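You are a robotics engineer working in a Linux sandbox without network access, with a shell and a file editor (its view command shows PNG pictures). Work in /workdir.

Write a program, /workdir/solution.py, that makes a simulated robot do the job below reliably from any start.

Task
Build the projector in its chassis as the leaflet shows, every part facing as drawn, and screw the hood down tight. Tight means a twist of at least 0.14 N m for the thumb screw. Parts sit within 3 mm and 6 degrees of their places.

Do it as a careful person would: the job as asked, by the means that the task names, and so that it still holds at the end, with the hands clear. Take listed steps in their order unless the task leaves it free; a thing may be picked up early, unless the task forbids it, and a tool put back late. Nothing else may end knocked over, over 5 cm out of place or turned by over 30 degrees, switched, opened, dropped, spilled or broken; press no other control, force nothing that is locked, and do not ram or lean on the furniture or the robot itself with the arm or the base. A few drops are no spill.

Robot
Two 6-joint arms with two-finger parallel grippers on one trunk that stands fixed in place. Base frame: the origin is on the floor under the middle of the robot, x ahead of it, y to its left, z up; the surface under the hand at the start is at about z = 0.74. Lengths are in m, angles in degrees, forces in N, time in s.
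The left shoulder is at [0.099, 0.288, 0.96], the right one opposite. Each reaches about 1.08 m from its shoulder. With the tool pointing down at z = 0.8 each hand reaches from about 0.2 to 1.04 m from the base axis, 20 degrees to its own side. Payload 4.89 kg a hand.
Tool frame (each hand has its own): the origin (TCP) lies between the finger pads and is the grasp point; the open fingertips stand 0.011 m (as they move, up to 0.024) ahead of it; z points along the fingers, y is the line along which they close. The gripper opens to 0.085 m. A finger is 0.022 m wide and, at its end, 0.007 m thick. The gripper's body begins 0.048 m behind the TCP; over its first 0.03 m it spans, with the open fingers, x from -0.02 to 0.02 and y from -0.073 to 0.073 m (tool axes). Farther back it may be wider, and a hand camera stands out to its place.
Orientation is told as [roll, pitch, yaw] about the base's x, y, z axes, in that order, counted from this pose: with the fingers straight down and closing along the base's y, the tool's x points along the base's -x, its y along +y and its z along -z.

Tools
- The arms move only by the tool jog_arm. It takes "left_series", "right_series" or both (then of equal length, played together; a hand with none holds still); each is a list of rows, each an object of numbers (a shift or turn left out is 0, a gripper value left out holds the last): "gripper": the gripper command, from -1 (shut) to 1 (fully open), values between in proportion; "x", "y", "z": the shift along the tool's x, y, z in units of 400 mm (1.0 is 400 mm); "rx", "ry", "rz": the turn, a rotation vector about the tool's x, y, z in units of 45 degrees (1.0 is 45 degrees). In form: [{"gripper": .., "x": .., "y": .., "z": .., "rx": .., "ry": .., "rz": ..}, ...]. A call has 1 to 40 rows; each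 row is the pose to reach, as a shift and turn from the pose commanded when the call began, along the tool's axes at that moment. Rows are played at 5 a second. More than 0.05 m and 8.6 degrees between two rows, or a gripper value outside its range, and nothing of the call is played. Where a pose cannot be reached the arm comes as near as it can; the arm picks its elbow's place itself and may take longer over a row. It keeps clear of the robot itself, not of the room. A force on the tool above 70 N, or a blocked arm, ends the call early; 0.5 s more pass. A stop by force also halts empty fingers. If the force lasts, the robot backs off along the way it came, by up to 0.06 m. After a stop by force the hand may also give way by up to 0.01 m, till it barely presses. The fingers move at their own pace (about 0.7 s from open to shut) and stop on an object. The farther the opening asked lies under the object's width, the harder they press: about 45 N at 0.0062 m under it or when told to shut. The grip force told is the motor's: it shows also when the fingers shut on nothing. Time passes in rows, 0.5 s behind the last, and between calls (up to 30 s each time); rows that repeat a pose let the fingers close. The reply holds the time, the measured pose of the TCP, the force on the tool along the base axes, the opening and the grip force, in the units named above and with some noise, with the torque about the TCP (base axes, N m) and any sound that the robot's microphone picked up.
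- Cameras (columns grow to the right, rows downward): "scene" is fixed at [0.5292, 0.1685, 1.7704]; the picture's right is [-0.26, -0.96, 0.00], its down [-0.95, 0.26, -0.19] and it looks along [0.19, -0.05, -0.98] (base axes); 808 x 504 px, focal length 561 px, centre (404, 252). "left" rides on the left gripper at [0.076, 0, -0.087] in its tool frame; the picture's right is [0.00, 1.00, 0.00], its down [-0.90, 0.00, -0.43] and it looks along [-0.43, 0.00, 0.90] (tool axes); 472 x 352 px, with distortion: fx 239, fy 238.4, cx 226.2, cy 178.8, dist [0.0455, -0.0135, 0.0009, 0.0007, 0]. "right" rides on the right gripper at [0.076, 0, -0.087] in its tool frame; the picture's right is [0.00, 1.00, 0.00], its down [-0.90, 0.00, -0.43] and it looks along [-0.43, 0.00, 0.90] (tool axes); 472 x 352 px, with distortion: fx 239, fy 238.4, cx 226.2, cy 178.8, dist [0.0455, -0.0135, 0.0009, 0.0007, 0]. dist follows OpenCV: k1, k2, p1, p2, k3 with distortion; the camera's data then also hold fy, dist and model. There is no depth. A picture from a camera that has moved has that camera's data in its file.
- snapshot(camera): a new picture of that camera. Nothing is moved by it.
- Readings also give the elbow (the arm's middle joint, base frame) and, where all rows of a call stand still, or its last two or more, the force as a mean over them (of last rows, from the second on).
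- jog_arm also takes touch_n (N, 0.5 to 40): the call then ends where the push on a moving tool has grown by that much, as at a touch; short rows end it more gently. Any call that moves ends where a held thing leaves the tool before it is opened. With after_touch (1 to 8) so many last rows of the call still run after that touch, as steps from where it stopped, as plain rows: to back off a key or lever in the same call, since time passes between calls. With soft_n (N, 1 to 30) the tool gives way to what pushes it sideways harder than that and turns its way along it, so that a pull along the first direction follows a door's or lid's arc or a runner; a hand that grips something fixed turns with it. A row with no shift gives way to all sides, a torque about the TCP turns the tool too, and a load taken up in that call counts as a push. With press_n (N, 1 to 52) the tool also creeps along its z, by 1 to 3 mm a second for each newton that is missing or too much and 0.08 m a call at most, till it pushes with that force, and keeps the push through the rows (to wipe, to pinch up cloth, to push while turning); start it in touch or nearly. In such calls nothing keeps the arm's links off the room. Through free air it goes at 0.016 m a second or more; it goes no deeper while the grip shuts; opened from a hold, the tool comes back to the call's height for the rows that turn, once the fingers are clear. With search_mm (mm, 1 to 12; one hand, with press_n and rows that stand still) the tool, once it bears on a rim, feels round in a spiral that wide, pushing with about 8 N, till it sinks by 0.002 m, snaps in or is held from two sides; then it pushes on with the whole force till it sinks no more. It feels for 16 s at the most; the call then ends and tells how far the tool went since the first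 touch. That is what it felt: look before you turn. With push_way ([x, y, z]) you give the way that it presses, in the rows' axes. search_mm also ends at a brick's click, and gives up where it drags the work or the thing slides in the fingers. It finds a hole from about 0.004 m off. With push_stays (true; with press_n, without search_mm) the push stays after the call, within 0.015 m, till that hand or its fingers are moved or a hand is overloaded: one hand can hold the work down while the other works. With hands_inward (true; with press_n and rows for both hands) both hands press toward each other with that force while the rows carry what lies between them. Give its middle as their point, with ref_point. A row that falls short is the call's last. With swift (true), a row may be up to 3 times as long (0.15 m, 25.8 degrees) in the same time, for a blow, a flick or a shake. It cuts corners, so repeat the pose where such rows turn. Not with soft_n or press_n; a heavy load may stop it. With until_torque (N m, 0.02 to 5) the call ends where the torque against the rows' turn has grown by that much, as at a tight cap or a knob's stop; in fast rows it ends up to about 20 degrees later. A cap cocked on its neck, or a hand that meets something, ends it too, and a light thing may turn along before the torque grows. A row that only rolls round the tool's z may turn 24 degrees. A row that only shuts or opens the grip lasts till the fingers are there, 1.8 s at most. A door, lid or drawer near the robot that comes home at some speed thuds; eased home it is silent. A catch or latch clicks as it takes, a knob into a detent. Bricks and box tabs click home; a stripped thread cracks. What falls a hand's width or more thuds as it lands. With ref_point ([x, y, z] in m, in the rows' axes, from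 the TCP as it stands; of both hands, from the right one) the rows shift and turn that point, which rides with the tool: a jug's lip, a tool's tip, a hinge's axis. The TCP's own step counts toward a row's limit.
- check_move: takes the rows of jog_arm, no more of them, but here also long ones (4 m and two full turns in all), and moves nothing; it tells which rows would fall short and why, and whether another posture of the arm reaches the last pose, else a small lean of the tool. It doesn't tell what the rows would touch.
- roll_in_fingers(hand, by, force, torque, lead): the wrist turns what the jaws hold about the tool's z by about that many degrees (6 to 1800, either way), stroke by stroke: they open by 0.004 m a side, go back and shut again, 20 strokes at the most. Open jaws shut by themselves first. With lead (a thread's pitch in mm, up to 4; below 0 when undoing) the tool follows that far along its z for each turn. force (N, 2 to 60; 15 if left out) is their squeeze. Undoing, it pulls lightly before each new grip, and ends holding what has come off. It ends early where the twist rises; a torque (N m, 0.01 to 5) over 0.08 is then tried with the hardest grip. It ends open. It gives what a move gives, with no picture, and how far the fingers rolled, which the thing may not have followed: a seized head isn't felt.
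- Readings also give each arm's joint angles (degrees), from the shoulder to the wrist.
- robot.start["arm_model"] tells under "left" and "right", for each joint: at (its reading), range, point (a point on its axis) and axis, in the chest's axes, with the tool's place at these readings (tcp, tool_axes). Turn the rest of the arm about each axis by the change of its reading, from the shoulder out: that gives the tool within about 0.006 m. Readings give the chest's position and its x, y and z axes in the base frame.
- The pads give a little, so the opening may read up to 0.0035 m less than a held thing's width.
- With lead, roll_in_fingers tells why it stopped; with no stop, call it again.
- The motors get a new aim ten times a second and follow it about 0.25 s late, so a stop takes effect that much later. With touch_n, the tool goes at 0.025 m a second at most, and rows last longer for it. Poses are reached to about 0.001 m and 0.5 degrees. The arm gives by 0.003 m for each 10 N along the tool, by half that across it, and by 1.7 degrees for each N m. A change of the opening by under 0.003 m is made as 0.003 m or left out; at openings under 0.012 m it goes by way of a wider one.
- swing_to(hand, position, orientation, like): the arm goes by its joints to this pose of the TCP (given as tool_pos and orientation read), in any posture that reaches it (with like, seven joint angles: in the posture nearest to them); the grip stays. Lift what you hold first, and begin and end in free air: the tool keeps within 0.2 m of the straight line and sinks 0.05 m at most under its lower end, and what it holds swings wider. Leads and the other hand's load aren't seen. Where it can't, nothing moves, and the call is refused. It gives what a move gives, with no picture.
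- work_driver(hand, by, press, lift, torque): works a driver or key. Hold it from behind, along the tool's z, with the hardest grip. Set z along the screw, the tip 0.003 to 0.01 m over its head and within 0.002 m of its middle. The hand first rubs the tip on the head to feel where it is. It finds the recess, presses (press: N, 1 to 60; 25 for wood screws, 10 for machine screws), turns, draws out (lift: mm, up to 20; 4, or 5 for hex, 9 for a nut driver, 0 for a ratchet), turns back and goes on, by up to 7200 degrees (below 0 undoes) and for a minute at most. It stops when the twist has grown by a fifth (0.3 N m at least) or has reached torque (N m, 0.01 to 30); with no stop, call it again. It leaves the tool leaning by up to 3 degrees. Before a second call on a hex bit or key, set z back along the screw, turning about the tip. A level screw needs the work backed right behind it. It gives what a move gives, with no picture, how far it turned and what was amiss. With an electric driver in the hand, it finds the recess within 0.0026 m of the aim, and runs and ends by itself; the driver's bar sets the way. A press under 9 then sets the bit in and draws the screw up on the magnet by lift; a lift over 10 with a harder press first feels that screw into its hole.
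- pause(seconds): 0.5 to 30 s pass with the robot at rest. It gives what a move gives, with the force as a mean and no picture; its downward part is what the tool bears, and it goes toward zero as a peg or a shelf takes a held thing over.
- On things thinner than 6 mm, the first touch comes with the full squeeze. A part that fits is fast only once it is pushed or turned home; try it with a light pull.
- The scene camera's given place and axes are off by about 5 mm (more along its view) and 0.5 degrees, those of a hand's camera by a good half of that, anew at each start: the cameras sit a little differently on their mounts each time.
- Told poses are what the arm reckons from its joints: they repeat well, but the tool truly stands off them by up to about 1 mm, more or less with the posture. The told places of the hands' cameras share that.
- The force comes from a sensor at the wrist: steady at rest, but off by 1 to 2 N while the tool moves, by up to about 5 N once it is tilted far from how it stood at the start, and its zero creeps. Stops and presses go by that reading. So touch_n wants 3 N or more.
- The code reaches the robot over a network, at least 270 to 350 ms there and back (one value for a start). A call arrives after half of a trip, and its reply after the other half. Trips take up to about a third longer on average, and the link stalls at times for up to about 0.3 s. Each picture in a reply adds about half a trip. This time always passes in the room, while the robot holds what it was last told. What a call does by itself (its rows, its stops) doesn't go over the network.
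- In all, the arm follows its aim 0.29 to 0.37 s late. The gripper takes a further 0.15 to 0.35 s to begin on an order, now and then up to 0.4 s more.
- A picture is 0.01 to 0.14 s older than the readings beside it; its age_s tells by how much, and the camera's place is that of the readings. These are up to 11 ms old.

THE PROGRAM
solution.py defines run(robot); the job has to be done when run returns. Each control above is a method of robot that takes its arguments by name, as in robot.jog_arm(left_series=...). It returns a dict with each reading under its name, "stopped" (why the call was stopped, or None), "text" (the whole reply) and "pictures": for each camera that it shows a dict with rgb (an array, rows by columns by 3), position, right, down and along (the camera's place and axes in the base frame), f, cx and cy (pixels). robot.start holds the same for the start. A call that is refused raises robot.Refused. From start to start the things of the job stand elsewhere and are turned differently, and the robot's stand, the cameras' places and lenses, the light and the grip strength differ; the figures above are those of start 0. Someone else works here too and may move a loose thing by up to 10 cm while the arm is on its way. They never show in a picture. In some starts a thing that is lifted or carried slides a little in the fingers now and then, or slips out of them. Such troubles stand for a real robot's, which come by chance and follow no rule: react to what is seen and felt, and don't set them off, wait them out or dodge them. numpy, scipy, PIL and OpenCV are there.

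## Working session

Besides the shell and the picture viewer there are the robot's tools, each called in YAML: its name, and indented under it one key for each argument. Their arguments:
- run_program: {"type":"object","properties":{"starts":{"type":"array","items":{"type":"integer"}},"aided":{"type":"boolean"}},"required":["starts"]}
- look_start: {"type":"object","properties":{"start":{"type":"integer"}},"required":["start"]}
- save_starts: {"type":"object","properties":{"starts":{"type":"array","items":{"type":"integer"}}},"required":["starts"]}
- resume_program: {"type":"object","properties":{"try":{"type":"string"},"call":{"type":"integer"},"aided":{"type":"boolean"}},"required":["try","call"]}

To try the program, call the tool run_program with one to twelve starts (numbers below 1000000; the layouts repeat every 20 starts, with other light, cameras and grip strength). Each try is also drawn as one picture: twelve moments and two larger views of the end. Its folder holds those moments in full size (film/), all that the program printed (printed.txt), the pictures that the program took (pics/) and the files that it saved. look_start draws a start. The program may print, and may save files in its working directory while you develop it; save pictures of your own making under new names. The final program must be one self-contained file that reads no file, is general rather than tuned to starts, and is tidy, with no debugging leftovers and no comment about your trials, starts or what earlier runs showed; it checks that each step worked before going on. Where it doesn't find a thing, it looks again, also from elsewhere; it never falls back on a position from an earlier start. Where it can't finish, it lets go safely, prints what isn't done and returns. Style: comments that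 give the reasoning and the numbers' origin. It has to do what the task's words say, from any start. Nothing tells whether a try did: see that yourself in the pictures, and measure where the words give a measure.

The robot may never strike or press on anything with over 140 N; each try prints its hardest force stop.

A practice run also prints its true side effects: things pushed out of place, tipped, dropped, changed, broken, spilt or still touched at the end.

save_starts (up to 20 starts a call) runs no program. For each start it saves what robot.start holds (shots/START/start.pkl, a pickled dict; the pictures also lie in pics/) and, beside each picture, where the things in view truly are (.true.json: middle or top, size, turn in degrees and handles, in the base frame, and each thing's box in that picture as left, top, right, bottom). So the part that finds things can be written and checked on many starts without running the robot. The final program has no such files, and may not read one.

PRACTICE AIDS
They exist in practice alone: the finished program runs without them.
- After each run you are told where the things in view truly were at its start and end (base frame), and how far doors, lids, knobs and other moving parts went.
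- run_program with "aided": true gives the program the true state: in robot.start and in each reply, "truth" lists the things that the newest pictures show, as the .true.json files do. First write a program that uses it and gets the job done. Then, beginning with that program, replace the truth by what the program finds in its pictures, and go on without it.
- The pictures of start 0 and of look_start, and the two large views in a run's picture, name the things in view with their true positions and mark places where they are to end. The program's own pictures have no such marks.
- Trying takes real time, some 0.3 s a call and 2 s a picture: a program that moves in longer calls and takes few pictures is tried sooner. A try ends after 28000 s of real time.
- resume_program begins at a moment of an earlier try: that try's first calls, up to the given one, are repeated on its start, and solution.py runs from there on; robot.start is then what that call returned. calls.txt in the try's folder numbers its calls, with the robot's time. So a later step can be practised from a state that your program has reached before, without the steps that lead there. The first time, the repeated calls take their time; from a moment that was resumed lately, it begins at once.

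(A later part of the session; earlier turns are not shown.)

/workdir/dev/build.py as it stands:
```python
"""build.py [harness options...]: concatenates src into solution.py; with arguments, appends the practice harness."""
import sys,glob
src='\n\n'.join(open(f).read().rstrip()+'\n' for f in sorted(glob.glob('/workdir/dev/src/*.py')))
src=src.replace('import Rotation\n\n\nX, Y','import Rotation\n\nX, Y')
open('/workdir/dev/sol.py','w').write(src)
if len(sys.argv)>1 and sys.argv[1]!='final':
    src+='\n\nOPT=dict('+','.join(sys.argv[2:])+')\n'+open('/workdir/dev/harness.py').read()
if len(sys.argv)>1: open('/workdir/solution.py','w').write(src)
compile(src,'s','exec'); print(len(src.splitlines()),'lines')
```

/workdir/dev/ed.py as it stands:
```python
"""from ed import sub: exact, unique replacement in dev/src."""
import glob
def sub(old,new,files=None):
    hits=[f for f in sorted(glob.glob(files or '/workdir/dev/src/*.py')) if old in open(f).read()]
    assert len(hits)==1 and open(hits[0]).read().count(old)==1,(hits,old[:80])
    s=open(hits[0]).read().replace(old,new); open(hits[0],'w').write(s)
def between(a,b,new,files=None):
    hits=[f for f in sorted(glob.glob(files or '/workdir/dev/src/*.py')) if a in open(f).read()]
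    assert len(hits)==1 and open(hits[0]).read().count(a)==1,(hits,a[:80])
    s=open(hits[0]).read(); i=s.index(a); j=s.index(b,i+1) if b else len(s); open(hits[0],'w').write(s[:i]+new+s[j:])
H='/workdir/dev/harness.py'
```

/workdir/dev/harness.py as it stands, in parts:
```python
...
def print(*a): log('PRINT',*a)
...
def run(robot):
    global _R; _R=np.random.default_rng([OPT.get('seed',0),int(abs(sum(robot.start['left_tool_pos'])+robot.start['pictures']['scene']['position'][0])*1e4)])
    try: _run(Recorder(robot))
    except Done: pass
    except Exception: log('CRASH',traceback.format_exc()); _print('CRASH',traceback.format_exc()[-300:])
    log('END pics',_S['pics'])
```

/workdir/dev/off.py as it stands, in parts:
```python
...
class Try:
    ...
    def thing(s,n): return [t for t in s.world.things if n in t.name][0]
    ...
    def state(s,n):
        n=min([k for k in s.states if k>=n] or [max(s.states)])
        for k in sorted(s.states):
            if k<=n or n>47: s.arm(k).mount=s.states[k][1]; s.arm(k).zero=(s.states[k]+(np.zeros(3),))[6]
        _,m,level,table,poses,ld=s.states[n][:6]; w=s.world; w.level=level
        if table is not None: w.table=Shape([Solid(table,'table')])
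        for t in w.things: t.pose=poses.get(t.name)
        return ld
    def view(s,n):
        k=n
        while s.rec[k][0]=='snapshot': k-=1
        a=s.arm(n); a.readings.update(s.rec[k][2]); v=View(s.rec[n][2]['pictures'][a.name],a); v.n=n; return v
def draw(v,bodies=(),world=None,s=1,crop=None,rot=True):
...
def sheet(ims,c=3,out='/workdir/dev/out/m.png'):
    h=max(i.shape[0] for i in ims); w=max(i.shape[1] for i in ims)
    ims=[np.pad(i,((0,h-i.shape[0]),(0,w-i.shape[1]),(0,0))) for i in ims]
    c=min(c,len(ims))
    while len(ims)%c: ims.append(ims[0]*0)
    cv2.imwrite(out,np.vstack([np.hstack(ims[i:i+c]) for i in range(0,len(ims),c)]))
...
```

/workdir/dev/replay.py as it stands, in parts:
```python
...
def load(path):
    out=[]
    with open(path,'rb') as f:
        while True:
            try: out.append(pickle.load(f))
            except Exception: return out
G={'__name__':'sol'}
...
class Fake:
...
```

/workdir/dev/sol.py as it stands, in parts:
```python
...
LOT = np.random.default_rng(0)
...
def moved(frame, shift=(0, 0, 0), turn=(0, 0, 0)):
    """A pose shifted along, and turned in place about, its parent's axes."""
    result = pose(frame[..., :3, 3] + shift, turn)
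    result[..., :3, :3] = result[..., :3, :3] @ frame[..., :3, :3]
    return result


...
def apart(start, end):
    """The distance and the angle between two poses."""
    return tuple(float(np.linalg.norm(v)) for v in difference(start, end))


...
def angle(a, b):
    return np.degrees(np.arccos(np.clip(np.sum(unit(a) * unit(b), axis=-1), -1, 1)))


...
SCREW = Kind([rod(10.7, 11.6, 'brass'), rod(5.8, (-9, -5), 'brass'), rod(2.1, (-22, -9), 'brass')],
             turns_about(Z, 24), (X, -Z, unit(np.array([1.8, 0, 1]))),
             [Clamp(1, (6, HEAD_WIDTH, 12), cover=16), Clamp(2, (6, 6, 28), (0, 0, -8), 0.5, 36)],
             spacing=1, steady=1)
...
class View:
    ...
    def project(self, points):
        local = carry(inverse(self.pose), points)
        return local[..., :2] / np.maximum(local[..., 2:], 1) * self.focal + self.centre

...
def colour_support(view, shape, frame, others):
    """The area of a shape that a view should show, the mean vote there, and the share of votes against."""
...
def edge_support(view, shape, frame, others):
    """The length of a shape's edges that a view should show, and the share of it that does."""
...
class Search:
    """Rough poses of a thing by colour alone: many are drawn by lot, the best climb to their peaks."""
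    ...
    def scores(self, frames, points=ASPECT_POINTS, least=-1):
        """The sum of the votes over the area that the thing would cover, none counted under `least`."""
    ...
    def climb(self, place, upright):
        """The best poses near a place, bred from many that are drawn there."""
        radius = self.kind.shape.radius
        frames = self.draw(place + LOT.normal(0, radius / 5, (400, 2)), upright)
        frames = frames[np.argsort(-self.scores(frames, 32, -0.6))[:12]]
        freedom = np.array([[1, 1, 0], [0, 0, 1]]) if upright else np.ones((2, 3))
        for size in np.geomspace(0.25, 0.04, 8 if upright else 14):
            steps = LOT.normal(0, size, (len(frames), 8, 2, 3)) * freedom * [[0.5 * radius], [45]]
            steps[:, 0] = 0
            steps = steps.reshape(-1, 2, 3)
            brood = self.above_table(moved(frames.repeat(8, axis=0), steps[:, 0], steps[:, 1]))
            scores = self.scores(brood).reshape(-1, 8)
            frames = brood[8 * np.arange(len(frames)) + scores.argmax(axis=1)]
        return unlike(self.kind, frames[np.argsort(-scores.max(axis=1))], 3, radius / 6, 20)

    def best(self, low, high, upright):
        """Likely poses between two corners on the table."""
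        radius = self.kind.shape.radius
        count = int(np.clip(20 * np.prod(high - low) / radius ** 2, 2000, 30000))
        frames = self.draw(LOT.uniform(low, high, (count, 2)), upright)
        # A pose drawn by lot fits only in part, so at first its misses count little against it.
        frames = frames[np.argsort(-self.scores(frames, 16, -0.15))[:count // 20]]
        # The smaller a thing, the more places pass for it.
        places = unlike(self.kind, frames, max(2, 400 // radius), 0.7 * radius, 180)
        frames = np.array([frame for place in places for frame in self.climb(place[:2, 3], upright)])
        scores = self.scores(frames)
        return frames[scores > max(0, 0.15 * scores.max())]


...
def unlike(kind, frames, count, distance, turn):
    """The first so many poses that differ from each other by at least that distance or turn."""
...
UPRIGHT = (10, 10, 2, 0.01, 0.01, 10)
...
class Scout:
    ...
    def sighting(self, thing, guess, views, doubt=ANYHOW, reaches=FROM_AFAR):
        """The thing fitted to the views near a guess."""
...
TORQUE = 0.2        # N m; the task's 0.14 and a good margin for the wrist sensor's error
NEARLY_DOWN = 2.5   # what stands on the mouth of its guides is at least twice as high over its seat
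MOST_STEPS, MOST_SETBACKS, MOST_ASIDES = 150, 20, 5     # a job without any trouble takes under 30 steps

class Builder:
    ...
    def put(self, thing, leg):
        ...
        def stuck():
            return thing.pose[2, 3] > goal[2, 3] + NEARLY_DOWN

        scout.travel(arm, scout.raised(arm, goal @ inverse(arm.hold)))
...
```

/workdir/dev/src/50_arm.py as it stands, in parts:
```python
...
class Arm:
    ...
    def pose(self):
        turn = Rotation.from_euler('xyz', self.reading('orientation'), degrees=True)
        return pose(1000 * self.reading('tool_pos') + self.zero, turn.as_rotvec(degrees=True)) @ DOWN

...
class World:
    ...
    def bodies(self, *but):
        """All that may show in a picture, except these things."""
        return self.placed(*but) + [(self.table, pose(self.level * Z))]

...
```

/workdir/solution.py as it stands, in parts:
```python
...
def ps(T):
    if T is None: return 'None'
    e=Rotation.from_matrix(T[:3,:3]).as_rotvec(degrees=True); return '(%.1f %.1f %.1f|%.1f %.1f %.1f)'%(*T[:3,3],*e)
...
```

run_program:
  starts: [60,61,63,66,68,73,76,79]
  aided: true

```text
start 60: the program ran to its end; ended at 1679 s after 578 calls; force stops 0; side effects: none; picture: runs/018_start60/film.png
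truly, at the start (base frame, m): finned lamp block middle [0.961, 0.376, 0.761], turned -176.0 degrees; blue light funnel middle [0.695, 0.247, 0.761], turned -15.0 degrees; fresnel lens middle [0.89, 0.395, 0.767], turned -90.0 degrees; picture panel middle [0.89, 0.355, 0.767], turned -90.0 degrees; fresnel lens middle [0.89, 0.275, 0.767], turned -90.0 degrees; fold mirror middle [0.89, 0.315, 0.767], turned -90.0 degrees; lens unit middle [0.653, 0.133, 0.76], turned -25.0 degrees; cooling fan middle [0.742, -0.078, 0.76], turned 175.0 degrees; driver board middle [0.89, 0.235, 0.765], turned -90.0 degrees; projector hood middle [0.753, -0.225, 0.774], turned -17.0 degrees; thumb screw middle [0.622, 0.029, 0.751], turned -15.0 degrees; thumb screw middle [0.821, -0.084, 0.751], turned 81.0 degrees; projector chassis middle [0.83, 0.07, 0.772], turned -90.0 degrees
truly, at the end (base frame, m): lens unit middle [0.778, 0.001, 0.77], turned -90.0 degrees; projector hood middle [0.83, 0.07, 0.784], turned -90.0 degrees; thumb screw middle [0.778, 0.155, 0.802], turned 123.0 degrees; thumb screw middle [0.882, -0.016, 0.802], turned -164.0 degrees

start 61: the program ran to its end; ended at 1591 s after 520 calls; force stops 0; side effects: none; picture: runs/018_start61/film.png
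truly, at the start (base frame, m): finned lamp block middle [0.941, 0.302, 0.761], turned -82.0 degrees; blue light funnel middle [0.659, -0.035, 0.761], turned 151.0 degrees; fresnel lens middle [0.84, 0.295, 0.767], turned -90.0 degrees; picture panel middle [0.84, 0.255, 0.767], turned -90.0 degrees; fresnel lens middle [0.84, 0.175, 0.767], turned -90.0 degrees; fold mirror middle [0.84, 0.215, 0.767], turned -90.0 degrees; lens unit middle [0.717, 0.124, 0.76], turned 142.0 degrees; cooling fan middle [0.763, 0.231, 0.76], turned -116.0 degrees; driver board middle [0.84, 0.135, 0.765], turned -90.0 degrees; projector hood middle [0.775, -0.332, 0.774], turned 17.0 degrees; thumb screw middle [0.578, -0.03, 0.751], turned -42.0 degrees; thumb screw middle [0.622, -0.242, 0.751], turned 137.0 degrees; projector chassis middle [0.78, -0.03, 0.772], turned -90.0 degrees
truly, at the end (base frame, m): finned lamp block middle [0.808, 0.046, 0.771], turned -90.0 degrees; blue light funnel middle [0.808, 0.009, 0.771], turned -90.0 degrees; fresnel lens middle [0.808, -0.067, 0.772], turned 90.0 degrees; picture panel middle [0.808, -0.045, 0.772], turned 90.0 degrees; fresnel lens middle [0.808, -0.025, 0.772], turned 90.0 degrees; fold mirror middle [0.808, -0.099, 0.772], turned -45.0 degrees; lens unit middle [0.728, -0.098, 0.77], turned -90.0 degrees; cooling fan middle [0.746, 0.025, 0.77], turned -90.0 degrees; driver board middle [0.734, -0.033, 0.77], turned 0.0 degrees; projector hood middle [0.78, -0.031, 0.784], turned -90.0 degrees; thumb screw middle [0.728, 0.055, 0.802], turned -155.0 degrees; thumb screw middle [0.832, -0.116, 0.802], turned -144.0 degrees

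start 63: the program ran to its end; ended at 1715 s after 592 calls; force stops 0; side effects: none; picture: runs/018_start63/film.png
truly, at the start (base frame, m): finned lamp block middle [0.579, 0.3, 0.761], turned -98.0 degrees; blue light funnel middle [0.673, 0.496, 0.761], turned 88.0 degrees; fresnel lens middle [0.74, 0.395, 0.767], turned -90.0 degrees; picture panel middle [0.74, 0.355, 0.767], turned -90.0 degrees; fresnel lens middle [0.74, 0.275, 0.767], turned -90.0 degrees; fold mirror middle [0.74, 0.315, 0.767], turned -90.0 degrees; lens unit middle [0.831, 0.381, 0.76], turned 26.0 degrees; cooling fan middle [0.618, 0.391, 0.76], turned 42.0 degrees; driver board middle [0.74, 0.235, 0.765], turned -90.0 degrees; projector hood middle [0.569, -0.166, 0.774], turned 171.0 degrees; thumb screw middle [0.552, 0.118, 0.751], turned 112.0 degrees; thumb screw middle [0.459, 0.008, 0.751], turned 58.0 degrees; projector chassis middle [0.68, 0.07, 0.772], turned -90.0 degrees; projector leaflet middle [0.95, 0.016, 0.873], turned -96.0 degrees
truly, at the end (base frame, m): lens unit middle [0.628, 0.002, 0.77], turned -90.0 degrees; projector hood middle [0.68, 0.071, 0.784], turned -90.0 degrees; thumb screw middle [0.732, -0.015, 0.802], turned -165.0 degrees; thumb screw middle [0.628, 0.155, 0.802], turned 135.0 degrees

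start 66: the program ran to its end; ended at 1455 s after 472 calls; force stops 0; side effects: none; picture: runs/018_start66/film.png
truly, at the start (base frame, m): finned lamp block middle [0.617, 0.183, 0.761], turned 128.0 degrees; blue light funnel middle [0.82, 0.35, 0.761], turned 91.0 degrees; fresnel lens middle [0.74, 0.295, 0.767], turned -90.0 degrees; picture panel middle [0.74, 0.255, 0.767], turned -90.0 degrees; fresnel lens middle [0.74, 0.175, 0.767], turned -90.0 degrees; fold mirror middle [0.74, 0.215, 0.767], turned -90.0 degrees; lens unit middle [0.48, 0.027, 0.76], turned 134.0 degrees; cooling fan middle [0.573, 0.112, 0.76], turned 178.0 degrees; driver board middle [0.74, 0.135, 0.765], turned -90.0 degrees; projector hood middle [0.674, -0.315, 0.774], turned 176.0 degrees; thumb screw middle [0.551, -0.033, 0.751], turned 75.0 degrees; thumb screw middle [0.487, -0.237, 0.751], turned 165.0 degrees; projector chassis middle [0.68, -0.03, 0.772], turned -90.0 degrees; projector leaflet middle [0.923, -0.11, 0.873], turned -92.0 degrees
truly, at the end (base frame, m): finned lamp block middle [0.709, 0.046, 0.771], turned -90.0 degrees; blue light funnel middle [0.708, 0.009, 0.771], turned -90.0 degrees; fresnel lens middle [0.709, -0.024, 0.772], turned 90.0 degrees; picture panel middle [0.709, -0.045, 0.772], turned 90.0 degrees; fresnel lens middle [0.709, -0.066, 0.772], turned 90.0 degrees; fold mirror middle [0.708, -0.099, 0.772], turned -45.0 degrees; lens unit middle [0.629, -0.098, 0.77], turned -90.0 degrees; cooling fan middle [0.646, 0.025, 0.77], turned 90.0 degrees; driver board middle [0.635, -0.032, 0.77], turned 0.0 degrees; projector hood middle [0.681, -0.03, 0.784], turned -90.0 degrees; thumb screw middle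 [0.732, -0.115, 0.802], turned -165.0 degrees; thumb screw middle [0.629, 0.055, 0.802], turned -149.0 degrees

start 68: the program ran to its end; ended at 1596 s after 511 calls; force stops 0; side effects: none; picture: runs/018_start68/film.png
truly, at the start (base frame, m): finned lamp block middle [0.69, 0.049, 0.761], turned -45.0 degrees; blue light funnel middle [0.657, -0.066, 0.761], turned 175.0 degrees; fresnel lens middle [0.84, 0.195, 0.767], turned -90.0 degrees; picture panel middle [0.84, 0.155, 0.767], turned -90.0 degrees; fresnel lens middle [0.84, 0.075, 0.767], turned -90.0 degrees; fold mirror middle [0.84, 0.115, 0.767], turned -90.0 degrees; lens unit middle [0.745, 0.185, 0.76], turned -149.0 degrees; cooling fan middle [0.775, 0.052, 0.76], turned 98.0 degrees; driver board middle [0.84, 0.035, 0.765], turned -90.0 degrees; projector hood middle [0.789, -0.498, 0.774], turned 164.0 degrees; thumb screw middle [0.601, -0.352, 0.751], turned -101.0 degrees; thumb screw middle [0.906, -0.18, 0.751], turned 110.0 degrees; projector chassis middle [0.78, -0.13, 0.772], turned -90.0 degrees
truly, at the end (base frame, m): finned lamp block middle [0.808, -0.054, 0.771], turned -90.0 degrees; blue light funnel middle [0.808, -0.091, 0.771], turned -90.0 degrees; fresnel lens middle [0.808, -0.166, 0.772], turned -90.0 degrees; picture panel middle [0.808, -0.145, 0.772], turned 90.0 degrees; fresnel lens middle [0.808, -0.124, 0.772], turned -90.0 degrees; fold mirror middle [0.809, -0.198, 0.772], turned -45.0 degrees; lens unit middle [0.729, -0.199, 0.77], turned -90.0 degrees; cooling fan middle [0.746, -0.074, 0.77], turned 90.0 degrees; driver board middle [0.734, -0.133, 0.77], turned 0.0 degrees; projector hood middle [0.78, -0.13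, 0.784], turned -90.0 degrees; thumb screw middle [0.728, -0.046, 0.802], turned -166.0 degrees; thumb screw middle [0.832, -0.215, 0.802], turned -148.0 degrees

start 73: the program ran to its end; ended at 1725 s after 555 calls; force stops 0; side effects: none; picture: runs/018_start73/film.png
truly, at the start (base frame, m): finned lamp block middle [0.537, 0.258, 0.761], turned 119.0 degrees; blue light funnel middle [0.565, 0.126, 0.761], turned -106.0 degrees; fresnel lens middle [0.69, 0.195, 0.767], turned -90.0 degrees; picture panel middle [0.69, 0.155, 0.767], turned -90.0 degrees; fresnel lens middle [0.69, 0.075, 0.767], turned -90.0 degrees; fold mirror middle [0.69, 0.115, 0.767], turned -90.0 degrees; lens unit middle [0.486, -0.04, 0.76], turned 69.0 degrees; cooling fan middle [0.785, 0.056, 0.76], turned -78.0 degrees; driver board middle [0.69, 0.035, 0.765], turned -90.0 degrees; projector hood middle [0.555, -0.421, 0.774], turned 132.0 degrees; thumb screw middle [0.453, -0.122, 0.751], turned -95.0 degrees; thumb screw middle [0.585, 0.015, 0.751], turned -34.0 degrees; projector leaflet middle [0.878, -0.24, 0.873], turned -74.0 degrees; projector chassis middle [0.63, -0.13, 0.772], turned -90.0 degrees
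truly, at the end (base frame, m): finned lamp block middle [0.657, -0.054, 0.771], turned -90.0 degrees; blue light funnel middle [0.657, -0.091, 0.771], turned -90.0 degrees; fresnel lens middle [0.657, -0.124, 0.772], turned 90.0 degrees; picture panel middle [0.657, -0.145, 0.772], turned 90.0 degrees; fresnel lens middle [0.657, -0.166, 0.772], turned -90.0 degrees; lens unit middle [0.577, -0.198, 0.77], turned -90.0 degrees; projector hood middle [0.629, -0.129, 0.784], turned -90.0 degrees; thumb screw middle [0.681, -0.215, 0.802], turned -154.0 degrees; thumb screw middle [0.578, -0.045, 0.802], turned -145.0 degrees

start 76: the program ran to its end; ended at 1604 s after 540 calls; force stops 0; side effects: none; picture: runs/018_start76/film.png
truly, at the start (base frame, m): finned lamp block middle [0.518, 0.404, 0.761], turned -29.0 degrees; blue light funnel middle [0.641, 0.484, 0.761], turned 139.0 degrees; fresnel lens middle [0.69, 0.345, 0.767], turned -90.0 degrees; picture panel middle [0.69, 0.305, 0.767], turned -90.0 degrees; fresnel lens middle [0.69, 0.225, 0.767], turned -90.0 degrees; fold mirror middle [0.69, 0.265, 0.767], turned -90.0 degrees; lens unit middle [0.544, 0.285, 0.76], turned -155.0 degrees; cooling fan middle [0.579, 0.387, 0.76], turned 99.0 degrees; driver board middle [0.69, 0.185, 0.765], turned -90.0 degrees; projector hood middle [0.575, -0.295, 0.774], turned -37.0 degrees; thumb screw middle [0.473, 0.0, 0.751], turned 52.0 degrees; thumb screw middle [0.542, -0.124, 0.751], turned -89.0 degrees; projector chassis middle [0.63, 0.02, 0.772], turned -90.0 degrees; projector leaflet middle [0.883, -0.046, 0.873], turned -103.0 degrees
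truly, at the end (base frame, m): lens unit middle [0.577, -0.048, 0.77], turned -90.0 degrees; projector hood middle [0.63, 0.02, 0.784], turned -90.0 degrees; thumb screw middle [0.578, 0.105, 0.802], turned 131.0 degrees; thumb screw middle [0.682, -0.066, 0.802], turned -151.0 degrees

start 79: the program ran to its end; ended at 1683 s after 566 calls; force stops 0; side effects: none; picture: runs/018_start79/film.png
truly, at the start (base frame, m): finned lamp block middle [0.601, 0.181, 0.761], turned 70.0 degrees; blue light funnel middle [0.972, 0.254, 0.761], turned 35.0 degrees; fresnel lens middle [0.84, 0.295, 0.767], turned -90.0 degrees; picture panel middle [0.84, 0.255, 0.767], turned -90.0 degrees; fresnel lens middle [0.84, 0.175, 0.767], turned -90.0 degrees; fold mirror middle [0.84, 0.215, 0.767], turned -90.0 degrees; lens unit middle [0.776, 0.38, 0.76], turned -124.0 degrees; cooling fan middle [0.808, -0.213, 0.76], turned -146.0 degrees; driver board middle [0.84, 0.135, 0.765], turned -90.0 degrees; projector hood middle [0.655, -0.375, 0.774], turned -67.0 degrees; thumb screw middle [0.896, -0.281, 0.751], turned -146.0 degrees; thumb screw middle [0.64, 0.091, 0.751], turned -96.0 degrees; projector chassis middle [0.78, -0.03, 0.772], turned -90.0 degrees
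truly, at the end (base frame, m): lens unit middle [0.728, -0.098, 0.77], turned -90.0 degrees; projector hood middle [0.78, -0.031, 0.784], turned -90.0 degrees; thumb screw middle [0.728, 0.055, 0.802], turned -133.0 degrees; thumb screw middle [0.832, -0.115, 0.802], turned -173.0 degrees
```

```bash
cd /workdir/dev; W=125 N=16 ./brief 018 'Setback|Giving|Not done|is built|CRASH|Error|FORCED|FAILED|first touch|seated False|ALARM' | grep -v "has slipped"; grep -c "has slipped" ../runs/018_*/log.txt | tr '\n' ' '
```

```text
== 60
113 FORCED DROP first fresnel lens row 10 of 22
246 FORCED DROP mirror row 0 of 17
273 FORCED DROP mirror row 9 of 17
578 PRINT The projector is built and its hood is screwed down tight.
== 61
139 FORCED DROP second fresnel lens row 12 of 22
180 FORCED DROP second fresnel lens row 4 of 7
364 ALARM funnel [711.88, -.12, .36] ERR(.5 .5 2.3 yaw 1)
408 FORCED DROP first thumb screw row 7 of 19
520 PRINT The projector is built and its hood is screwed down tight.
== 63
88 FORCED DROP funnel row 1 of 22
171 FORCED DROP first fresnel lens row 4 of 22
213 FORCED DROP first fresnel lens row 3 of 7
267 ALARM lens unit [1548.67, -.79, .73] ERR(-58.6 42.1 .8 yaw 3)
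592 PRINT The projector is built and its hood is screwed down tight.
== 66
109 Setback fit lamp: fingers have not closed on lamp as they should.
472 PRINT The projector is built and its hood is screwed down tight.
== 68
90 FORCED DROP funnel row 9 of 17
128 Setback fit funnel: funnel does not go down.
137 Setback put down funnel: funnel does not go down.
192 ALARM funnel [1059.84, -.21, .4] ERR(-.7 -.7 1.5 yaw -0)
511 PRINT The projector is built and its hood is screwed down tight.
== 73
121 FORCED DROP first fresnel lens row 6 of 17
166 FORCED DROP first fresnel lens row 10 of 22
274 FORCED DROP picture panel row 5 of 16
555 PRINT The projector is built and its hood is screwed down tight.
== 76
86 FORCED DROP funnel row 13 of 22
137 FORCED DROP funnel row 8 of 12
171 study FAILED left hand finds no way to its goal (440.5 224.5 761.1|-.2 -.2 -90.1) ERR(.5 .5 .2 yaw -0)
193 ALARM funnel [1753.65, -.12, .48] ERR(.5 .5 .2 yaw -0)
540 PRINT The projector is built and its hood is screwed down tight.
== 79
263 FORCED DROP fan row 8 of 14
329 FORCED DROP fan row 8 of 21
462 FORCED DROP second thumb screw row 0 of 21
566 PRINT The projector is built and its hood is screwed down tight.
../runs/018_start60/log.txt:3 ../runs/018_start61/log.txt:3 ../runs/018_start63/log.txt:3 ../runs/018_start66/log.txt:0 ../runs/018_start68/log.txt:1 ../runs/018_start73/log.txt:3 ../runs/018_start76/log.txt:2 ../runs/018_start79/log.txt:3 
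```

```bash
cd /workdir/dev; W=150 ./lg 018:66 54 135 'refit chassis'; echo; W=170 ./lg 018:68 100 175 'refit chassis'; echo;  W=150 ./lg 018:76 150 200 'refit chassis'
```

```text
73 seen second thumb screw 20 r (493 -238.4 751.6|31.6 -85.9 31.6) s1088 v0.38 e0.58 w0.56 UNSURE ERR(12.1 3.9 .6 yaw 58 tilt 90/90)
95 seen second thumb screw 30 r (494.7 -238.3 752.7|119.4 -15.5 119.4) s5669 v0.54 e0.92 w0.90 ERR(-.1 .8 1.7 yaw -174 tilt 90/90)
95 stock level 741.6 table [[427, -625], [1110, -630], [1119, 572], [437, 578]]
100 seen lamp 2 l (616.2 183.6 762.7|0 0 127.7) s5338 v0.46 e0.90 w0.88 ERR(-.8 .7 1.7 yaw -0)
100 plan lamp left width 44 final lean 0->0 tip [ . . -4.]
104 refit lamp (.2 .4 .1|0 0 0) ERR(-.6 1 1.8 yaw -0)
109 Setback fit lamp: fingers have not closed on lamp as they should.
114 seen lamp 2 l (645.7 256.9 769.8|-19.8 36 129.7) s2095 v0.47 e0.55 w0.47 FLIP UNSURE ERR(-.4 -10 8.7 yaw 9 tilt 33/0)
116 seen lamp 3 l (645.3 267.4 762.9|0 0 130.2) s8964 v0.56 e0.89 w0.86 ERR(-.8 .5 1.9 yaw 0)
120 seen fan 2 l (573.1 112.3 761.8|0 0 -1.4) s3647 v0.89 e0.97 w0.95 ERR(.1 .3 1.8 yaw -179)
124 seen lamp 2 l (645.3 267.4 762.8|0 0 129.9) s6012 v0.50 e0.90 w0.89 ERR(-.7 .5 1.8 yaw -0)
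124 plan lamp left width 44 final lean 0->0 tip [ . . -4.]
127 refit lamp (.4 -.5 .1|0 0 0) ERR(-.3 0 1.9 yaw -0)
133 hold (-.4 -.2 -.2|-.1 0 0) ERR(.2 .7 1.8 yaw -0)

102 seen funnel 2 r (797 -96.1 774.1|53.2 82.1 -80) s5515 v0.78 e0.82 w0.79 ERR(0 -1.2 1.1 yaw 0 tilt 87/88)
106 seen lamp 2 r (807.5 -55.3 771.5|0 0 -90.8) s5572 v0.47 e0.95 w0.93 ERR(-.5 -1.4 .5 yaw -1)
106 seated True lamp (0 -.1 -.2|0 0 -.7)
110 seen funnel 2 r (797.1 -96.1 774.1|53.1 82.8 -80.3) s4903 v0.81 e0.77 w0.76 ERR(.1 -1.2 1.1 yaw -1 tilt 88/88)
110 plan funnel right width 46 STOP (590 0 761.7|0 0 45) lean 46->45 tip [-8.5 . 8.5]
114 refit funnel (0 -.1 .1|0 0 0) ERR(.1 -1.3 1.2 yaw -1 tilt 88/88)
121 hold (-4.9 0 -1.5|1.2 -19.1 .9) ERR(-4.2 -6.4 2.3 yaw -3 tilt 19/17)
125 reply jog_arm ["stopped in row 4 (right hand): touch"]
126 reply jog_arm ["stopped in row 4 (right hand): touch"]
127 reply jog_arm ["stopped in row 6 (right hand): touch"]
128 hold (.2 .1 .2|0 -.1 -.1) ERR(-4.5 -6.4 3.7 yaw -3 tilt 0/1)
128 Setback fit funnel: funnel does not go down.
130 hold (.2 0 .2|0 -.1 0) ERR(-4.1 -6.1 4 yaw -3 tilt 0/1)
134 reply jog_arm ["stopped in row 5 (right hand): touch"]
135 reply jog_arm ["stopped in row 5 (right hand): touch"]
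136 reply jog_arm ["stopped in row 6 (right hand): touch"]
137 hold (0 .1 .1|0 .1 0) ERR(-4.8 -6.5 3.5 yaw -3 tilt 0/1)
137 Setback put down funnel: funnel does not go down.
140 hold (-4.3 0 5.1|-1.2 0 -1.5) ERR(-1.2 -1.2 .9 yaw 3 tilt 90/90)
144 reply jog_arm ["stopped in row 6 (right hand): touch"]
144 let go funnel in seat (-91.7 -218 -14.8|69.7 69.6 -69.4) F [ 5.8 2.3 -2.4] gape 8 ERR(-.4 -.4 1.4 yaw 77 tilt 90/90)
151 seen funnel 2 r (589.6 -.4 756.5|-126.6 1.5 126.6) s4161 v0.75 e0.69 w0.63 RIVAL ERR(-.6 -.4 .5 yaw 163 tilt 90/90)
153 seen funnel 3 r (589.7 -.3 756.6|-126.5 1.7 126.5) s6940 v0.79 e0.73 w0.63 ERR(-.4 -.3 .6 yaw -161 tilt 90/90)
157 seen funnel 2 r (589.6 -.5 756.4|-126.6 1.5 126.6) s5604 v0.87 e0.77 w0.73 ERR(-.5 -.5 .4 yaw 177 tilt 90/90)
157 plan funnel right width 46 final lean 60->30 tip [-4.5 . 15.9]
161 refit funnel (-.3 -.3 -.1|0 0 .2) ERR(-.8 -.7 .4 yaw 161 tilt 90/90)
168 hold (0 0 -.1|0 -.1 0) ERR(-.3 -.8 1.2 yaw 0)
172 let go funnel in seat (0 .2 .1|-.2 -.2 0) F [.1 1. 2.7] gape 8 ERR(-.3 -.9 1.5 yaw 0)

150 seen funnel 2 l (458.9 226.7 756.2|-62.7 73.2 62.7) s6190 v0.87 e0.85 w0.84 ERR(-.1 -.2 .2 yaw -88 tilt 90/90)
154 seen funnel 2 l (459 226.9 756|-62.7 73.3 62.7) s6050 v0.89 e0.82 w0.82 ERR(.1 0 0 yaw -128 tilt 90/90)
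154 plan funnel left width 46 STOP (440 225 761.1|0 0 -90) lean 30->60 tip [ 6.9 . -4. ]
158 refit funnel (-.4 -.7 .3|0 0 -.3) ERR(-.4 -.6 .2 yaw -66 tilt 90/90)
165 hold (.5 .1 .4|0 -.1 .1) ERR(.4 .8 0 yaw -0)
169 reply jog_arm ["stopped in row 6 (left hand): touch"]
169 let go funnel in seat (-165.4 -217.1 -10.6|0 -.3 -.1) F [-2.7 -2.4 1. ] gape 8 ERR(.5 .5 -.8 yaw -0)
171 study FAILED left hand finds no way to its goal (440.5 224.5 761.1|-.2 -.2 -90.1) ERR(.5 .5 .2 yaw -0)
193 ALARM funnel [1753.65, -.12, .48] ERR(.5 .5 .2 yaw -0)
197 seen funnel 2 r (440 224.3 762|0 0 -89.9) s5956 v0.84 e0.85 w0.81 ERR(0 .3 1.1 yaw 0)
197 plan funnel right width 46 final lean 0->0 tip [ . . -8.]
```

```bash
cd /workdir/dev; grep -n "seen\|calib" ../runs/018_start66/log.txt | head -16 | cut -c1-150 | tail -7; cat s2.py; cat > /tmp/z.py <<'EOF'
import sys; sys.path.insert(0,'/workdir/dev')
from off import *
t=Try('018:66'); t.state(100); w=t.world; T=w.screws[1].pose; ims=[]
for n in sorted(t.states):
    if n>95: break
    t.state(100); v=t.view(n); v.told=moved(v.told,0*Z); c=v.project(T[:3,3])
    if (c>8).all() and (c<v.size-8).all():
        c=np.clip(c,30,v.size-30).astype(int); ims.append(draw(v,[],w,3,(*(c-30),*(c+30)))); print(n,np.round(colour_support(v,SCREW.shape,T,w.bodies(w.screws[1])),2),np.round(edge_support(v,SCREW.shape,T,w.bodies(w.screws[1])),2),end='; ')
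sheet(ims,7)
EOF
python /tmp/z.py
```

```text
10:[ 52   125s c  40]   seen funnel 10 r (820.3 350.3 763.2|0.0 -0.0 91.8) s15972 v0.81 e0.93 w0.86    ERR(0.3 0.3 2.3 yaw 1 tilt 0/0)
11:[ 52   125s c  51]   seen lamp 10 r (616.4 183.6 762.5|0.0 0.0 127.7) s12723 v0.57 e0.88 w0.81    ERR(-0.6 0.7 1.5 yaw -0 tilt 0/0)
12:[ 52   125s c  57]   seen fan 10 r (573.4 112.2 762.0|-0.0 0.0 -1.8) s5993 v0.81 e0.98 w0.95    ERR(0.4 0.2 2.0 yaw -180 tilt 0/0)
13:[ 52   125s c  68]   seen first thumb screw 10 r (548.8 -40.0 752.1|58.7 -75.4 58.7) s2342 v0.52 e0.92 w0.89    ERR(-0.3 0.8 1.1 yaw 178 tilt 90/90
14:[ 52   125s c  78]   seen second thumb screw 10 r (493.2 -237.4 751.3|-50.6 -79.3 -50.6) s564 v0.36 e0.58 w0.51   UNSURE ERR(9.6 -7.8 0.3 yaw -33 t
15:[ 73   191s c  98]   seen second thumb screw 20 r (493.0 -238.4 751.6|31.6 -85.9 31.6) s1088 v0.38 e0.58 w0.56   UNSURE ERR(12.1 3.9 0.6 yaw 58 til
16:[ 95   248s c 129]   seen second thumb screw 30 r (494.7 -238.3 752.7|119.4 -15.5 119.4) s5669 v0.54 e0.92 w0.90    ERR(-0.1 0.8 1.7 yaw -174 tilt 
"""Benchmark of the survey spotting on recorded tries."""
from off import *
import time
from multiprocessing import Pool
def truth(t,key):
    out={}
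    for r in t.rec[:30]:
        for x in r[2].get('truth') or []:
            if key in x['name']: out[tuple(x['centre'])]=x
    return list(out.values())
def one(a):
    run,seed=a; sol.LOT.bit_generator.state=np.random.default_rng(seed).bit_generator.state
    t=Try(run); ks=sorted(t.states); w=t.world
    t.state(min(k for k in ks if t.states[k][4].get('lamp') is not None)); views=[t.view(n) for n in ks[:10]]
    things=[x for x in [w.stand]+w.loose if x.kind in (STAND,LAMP,FUNNEL,LENS,FAN,SCREW)]; old=w.stand.pose
    for x in things: x.pose=None
    t.scout.survey=lambda *a:(out.append('AGAIN'),[])[1]; t0=time.process_time(); out=[]; sh=[]
    c=t.scout.contest
    def contest(*a): r=c(*a); sh.append(r[0].share); return r
    t.scout.contest=contest
    try: t.scout.spot(things,views,.65)
    except Setback as e: out.append(str(e))
    for th in things[1:]:
        if th.pose is None: continue
        mid=carry(th.pose,(th.shape.corners.max(0)+th.shape.corners.min(0))/2)
        d=min(np.linalg.norm(np.array(x['centre'])*1000-mid) for x in truth(t,th.name.split()[-1]))
        if d>4: out.append('%s off %.0f'%(th.name,d))
    print(run,seed,'%.0fs'%(time.process_time()-t0),'min share %.2f'%min(sh),out,flush=True)
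if __name__=='__main__':
    runs=[d for a in sys.argv[2:] for d in sorted(glob.glob('/workdir/runs/'+a+'*'))]
    Pool(2).map(one,[(r,s) for r in runs for s in range(int(sys.argv[1]))],1)
16 [386.42   0.54   0.  ] [161.96   0.91]; 24 [403.03   0.57   0.01] [166.73   0.9 ]; 30 [76.55  0.25  0.05] [26.98  1.  ]; 39 [434.45   0.41   0.02] [122.68   0.97]; 52 [427.13   0.23   0.06] [142.82   0.94]; 65 [415.02   0.5    0.  ] [183.31   0.92]; 73 [421.09   0.57   0.02] [174.19   0.92]; 84 [505.72   0.58   0.02] [216.71   0.93]; 87 [366.66   0.49   0.  ] [148.54   0.9 ]; 95 [390.41   0.55   0.01] [158.57   0.91]; 
```

View /workdir/dev/out/m.png

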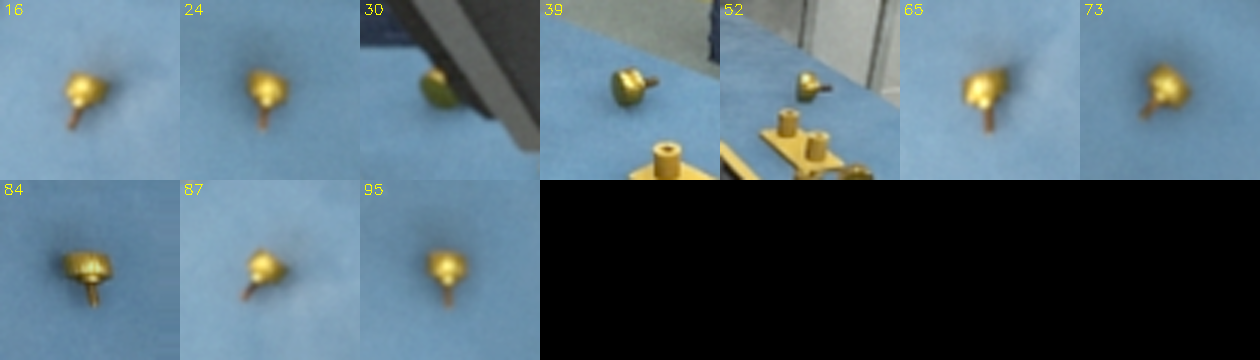

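```bash
cd /workdir/dev; export OMP_NUM_THREADS=1; cat > s3.py <<'EOF'
"""Benchmark: screws only, in the survey views of recorded tries. s3.py SEEDS RUNS"""
from off import *
import time
from multiprocessing import Pool
def one(run):
    t=Try(run); ks=sorted(t.states); w=t.world
    t.state(min(k for k in ks if t.states[k][4].get('second thumb screw') is not None)); views=[t.view(n) for n in ks[:10]]; out=[]
    for th in w.screws:
        T=th.pose; S=Search(SCREW,views,w.bodies(th),w.level); ok=0
        for seed in range(int(sys.argv[1])):
            g=S.climb(T[:2,3]+LOT.normal(0,3,2),True); f=max(t.scout.sighting(th,x,views,UPRIGHT) for x in g)
            ok+=apart(f.pose,T)[0]<3 and angle(f.pose[:3,2],T[:3,2])<15
        out.append(ok)
    return run[-11:],out
if __name__=='__main__':
    runs=[d for a in sys.argv[2:] for d in sorted(glob.glob('/workdir/runs/'+a+'*'))]
    R=Pool(2).map(one,runs,1); n=int(sys.argv[1]); print([(r,list(map(int,o))) for r,o in R if min(o)<n],'total',sum(sum(o) for r,o in R),'of',2*n*len(R))
EOF
time python s3.py 6 017 018
cat > /tmp/e5.py <<'EOF'
import sys; sys.path.insert(0,'/workdir/dev')
from ed import *
sub("""        frames = frames[np.argsort(-self.scores(frames, 32, -0.6))[:12]]
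""","""        # A rough fit tells little about the turn, so those that climb are all turned differently.
        frames = np.array(unlike(self.kind, frames[np.argsort(-self.scores(frames, 32, -0.6))], 14, radius / 2, 22))
""")
EOF
python /tmp/e5.py; time python s3.py 6 017 018
```

```text
[] total 192 of 192
[] total 192 of 192
real	1m15.256s
user	1m56.252s
sys	0m2.645s

real	1m19.314s
user	2m6.247s
sys	0m2.151s
```

```bash
cd /workdir/dev; export OMP_NUM_THREADS=1; python s2.py 4 018_start66; cat replay.py | head -40
```

```text
/workdir/runs/018_start66 0 56s min share 0.88 []
/workdir/runs/018_start66 1 55s min share 0.88 []
/workdir/runs/018_start66 2 53s min share 0.88 []
/workdir/runs/018_start66 3 54s min share 0.88 []
"""replay.py RUNDIR [opts]: runs the current source against a recorded try, as long as the calls are of the same sort."""
import sys,pickle,os,subprocess
subprocess.run(['python','/workdir/dev/build.py'],capture_output=True)
def load(path):
    out=[]
    with open(path,'rb') as f:
        while True:
            try: out.append(pickle.load(f))
            except Exception: return out
G={'__name__':'sol'}
def make(opts): exec(compile(open('/workdir/dev/sol.py').read()+f'\n\nOPT=dict({opts})\n'+open('/workdir/dev/harness.py').read(),'/workdir/dev/sol.py','exec'),G)
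class Fake:
    class Refused(Exception): pass
    def __init__(s,rec): s.rec=rec; s.i=0; s.start=rec[0][2]
    def __getattr__(s,name):
        def call(**kw):
            s.i+=1
            if s.i>=len(s.rec) or s.rec[s.i][0]!=name: G['log']('DIVERGED at',s.i,name); raise G['Done']
            return s.rec[s.i][2]
        return call
if __name__=='__main__':
    make(','.join(["rec=0","log='/dev/stdout'"]+sys.argv[2:])); G['run'](Fake(load(sys.argv[1]+'/rec.pkl')))
```

```bash
cd /workdir/dev; export OMP_NUM_THREADS=1; cat > /tmp/rp.py <<'EOF'
import sys; sys.path.insert(0,'/workdir/dev')
import replay,os,numpy as np
os.chdir('/tmp'); G=replay.G; d='/workdir/runs/018_start66'
src=open(d+'/solution.py').read().replace("OPT=dict(","OPT=dict(rec=0,log='/tmp/l.txt',"); exec(compile(src,'s','exec'),G)
S=G['Search']; c=S.climb; ps=G['ps']
def climb(s,place,up):
    r=c(s,place,up)
    if s.kind is G['SCREW'] and np.linalg.norm(place-(494,-238))<30: print('climb',place.round(),[(ps(x),s.scores(x[None]).round()) for x in r])
    return r
S.climb=climb; Sc=G['Scout']; se=Sc.search
def search(s,th,*a):
    r=se(s,th,*a)
    if 'screw' in th.name: print(th.name,[(ps(x.pose),round(x.score)) for x in sorted(r)[::-1][:5]])
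    if 'second thumb' in th.name: raise G['Done']
    return r
Sc.search=search
G['run'](replay.Fake(replay.load(d+'/rec.pkl')))
EOF
python /tmp/rp.py; tail -2 /tmp/l.txt | cut -c1-150
```

```text
climb [ 494. -236.] [('(491.4 -238.6 752.3|15.5 -89.0 15.5)', array([311.])), ('(492.7 -236.9 752.3|-73.0 -66.8 -73.0)', array([309.])), ('(493.2 -237.4 752.3|-6.9 -89.8 -6.9)', array([309.]))]
first thumb screw [('(548.8 -40.0 752.1|58.7 -75.4 58.7)', 2342), ('(548.8 -40.0 752.1|58.2 -75.7 58.2)', 2334), ('(548.8 -40.0 752.2|59.5 -75.0 59.5)', 2324), ('(720.7 214.3 751.9|70.6 -68.4 70.6)', 442), ('(492.0 -238.0 752.1|-6.9 -89.8 -6.9)', 369)]
climb [ 492. -235.] [('(491.3 -238.6 752.3|16.3 -88.9 16.3)', array([316.])), ('(492.1 -237.4 752.3|-2.0 -90.0 -2.0)', array([310.])), ('(493.0 -236.4 752.3|-50.0 -79.6 -50.0)', array([309.]))]
second thumb screw [('(493.2 -237.4 751.3|-50.6 -79.3 -50.6)', 564), ('(492.2 -238.2 752.1|-1.7 -90.0 -1.7)', 453), ('(995.8 -424.4 752.1|-67.5 -70.4 -67.5)', 439), ('(993.7 -424.2 752.3|-60.7 -74.3 -60.7)', 393), ('(720.9 215.1 751.6|70.9 -68.2 70.9)', 386)]
[ 52   125s c  67]   seen first thumb screw 10 r (548.8 -40.0 752.1|58.7 -75.4 58.7) s2342 v0.52 e0.92 w0.89    ERR(-0.3 0.8 1.1 yaw 178 tilt 90/90)
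[ 53   160s c  78] END pics 23
```

```bash
cd /workdir/dev; export OMP_NUM_THREADS=1; cat > /tmp/e6.py <<'EOF'
import sys; sys.path.insert(0,'/workdir/dev')
from ed import *
sub("""        return unlike(self.kind, frames[np.argsort(-scores.max(axis=1))], 3, radius / 6, 20)
""","""        # Where colour can hardly choose, as between the headings of a blurred screw, the edges have to.
        peaks = scores.max(axis=1)
        return unlike(self.kind, frames[np.argsort(-peaks)], max(3, np.sum(peaks > 0.85 * peaks.max())), radius / 6, 20)
""")
sub("""            return thing.pose[2, 3] > goal[2, 3] + NEARLY_DOWN
""","""            return thing.pose[2, 3] > goal[2, 3] + (IN_SEAT if leg.final else ON_TABLE)
""")
sub("""NEARLY_DOWN = 2.5   # what stands on the mouth of its guides is at least twice as high over its seat
""","""IN_SEAT = 2.5       # what stands on the mouth of its guides is at least twice as high over its seat
ON_TABLE = 8        # a load that has turned in the fingers may seem so much higher than it is
""")
EOF
python /tmp/e6.py; python build.py; sed -i "s#open(d+'/solution.py').read().replace(\"OPT=dict(\",\"OPT=dict(rec=0,log='/tmp/l.txt',\")#open('/workdir/dev/sol.py').read()+\"\\\\nOPT=dict(rec=0,log='/tmp/l.txt')\\\\n\"+open('/workdir/dev/harness.py').read()#" /tmp/rp.py; python /tmp/rp.py | cut -c1-330; tail -1 /tmp/l.txt; python s2.py 1 017 | sed 's#/workdir/runs/##'
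```

```text
1918 lines
[ 33    68s c  16] END pics 14
017_start45 0 70s min share 0.90 ['lens unit off 4']
017_start42 0 97s min share 0.86 []
017_start48 0 91s min share 0.86 []
017_start49 0 66s min share 0.84 []
017_start51 0 73s min share 0.79 []
017_start54 0 84s min share 0.78 []
017_start57 0 88s min share 0.88 []
017_start72 0 86s min share 0.89 []
```

```bash
cd /workdir/dev; export OMP_NUM_THREADS=1; cat > /tmp/rp.py <<'EOF'
import sys; sys.path.insert(0,'/workdir/dev')
import replay,os,numpy as np,textwrap
os.chdir('/tmp'); G=replay.G; d='/workdir/runs/018_start66'
src=open(d+'/solution.py').read().replace("OPT=dict(","OPT=dict(rec=0,log='/tmp/l.txt',"); exec(compile(src,'s','exec'),G)
new=open('/workdir/dev/sol.py').read(); exec(textwrap.dedent(new[new.index('    def climb('):new.index('    def best(self')]),G)
S=G['Search']; ps=G['ps']; Sc=G['Scout']; se=Sc.search
def search(s,th,*a):
    if 'second thumb' in th.name:
        S.climb=G['climb']
        for k in range(5): print([(ps(x.pose),round(x.score)) for x in sorted(se(s,th,*a))[::-1][:1]])
        raise G['Done']
    return se(s,th,*a)
Sc.search=search
G['run'](replay.Fake(replay.load(d+'/rec.pkl')))
EOF
python /tmp/rp.py
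```

```text
[('(494.6 -238.5 752.3|118.9 -16.4 118.9)', 1567)]
[('(494.6 -238.4 752.3|119.4 -15.4 119.4)', 1551)]
[('(494.6 -238.4 752.3|119.5 -15.4 119.5)', 1555)]
[('(494.6 -238.4 752.3|119.3 -15.7 119.3)', 1555)]
[('(494.6 -238.4 752.3|119.5 -15.3 119.5)', 1563)]
```

```bash
cd /workdir/dev; python build.py dev drop=0.5 maxdrops=3 seed=19 "only=['hood','panel','board','unit','screw']"
```

```text
2024 lines
```

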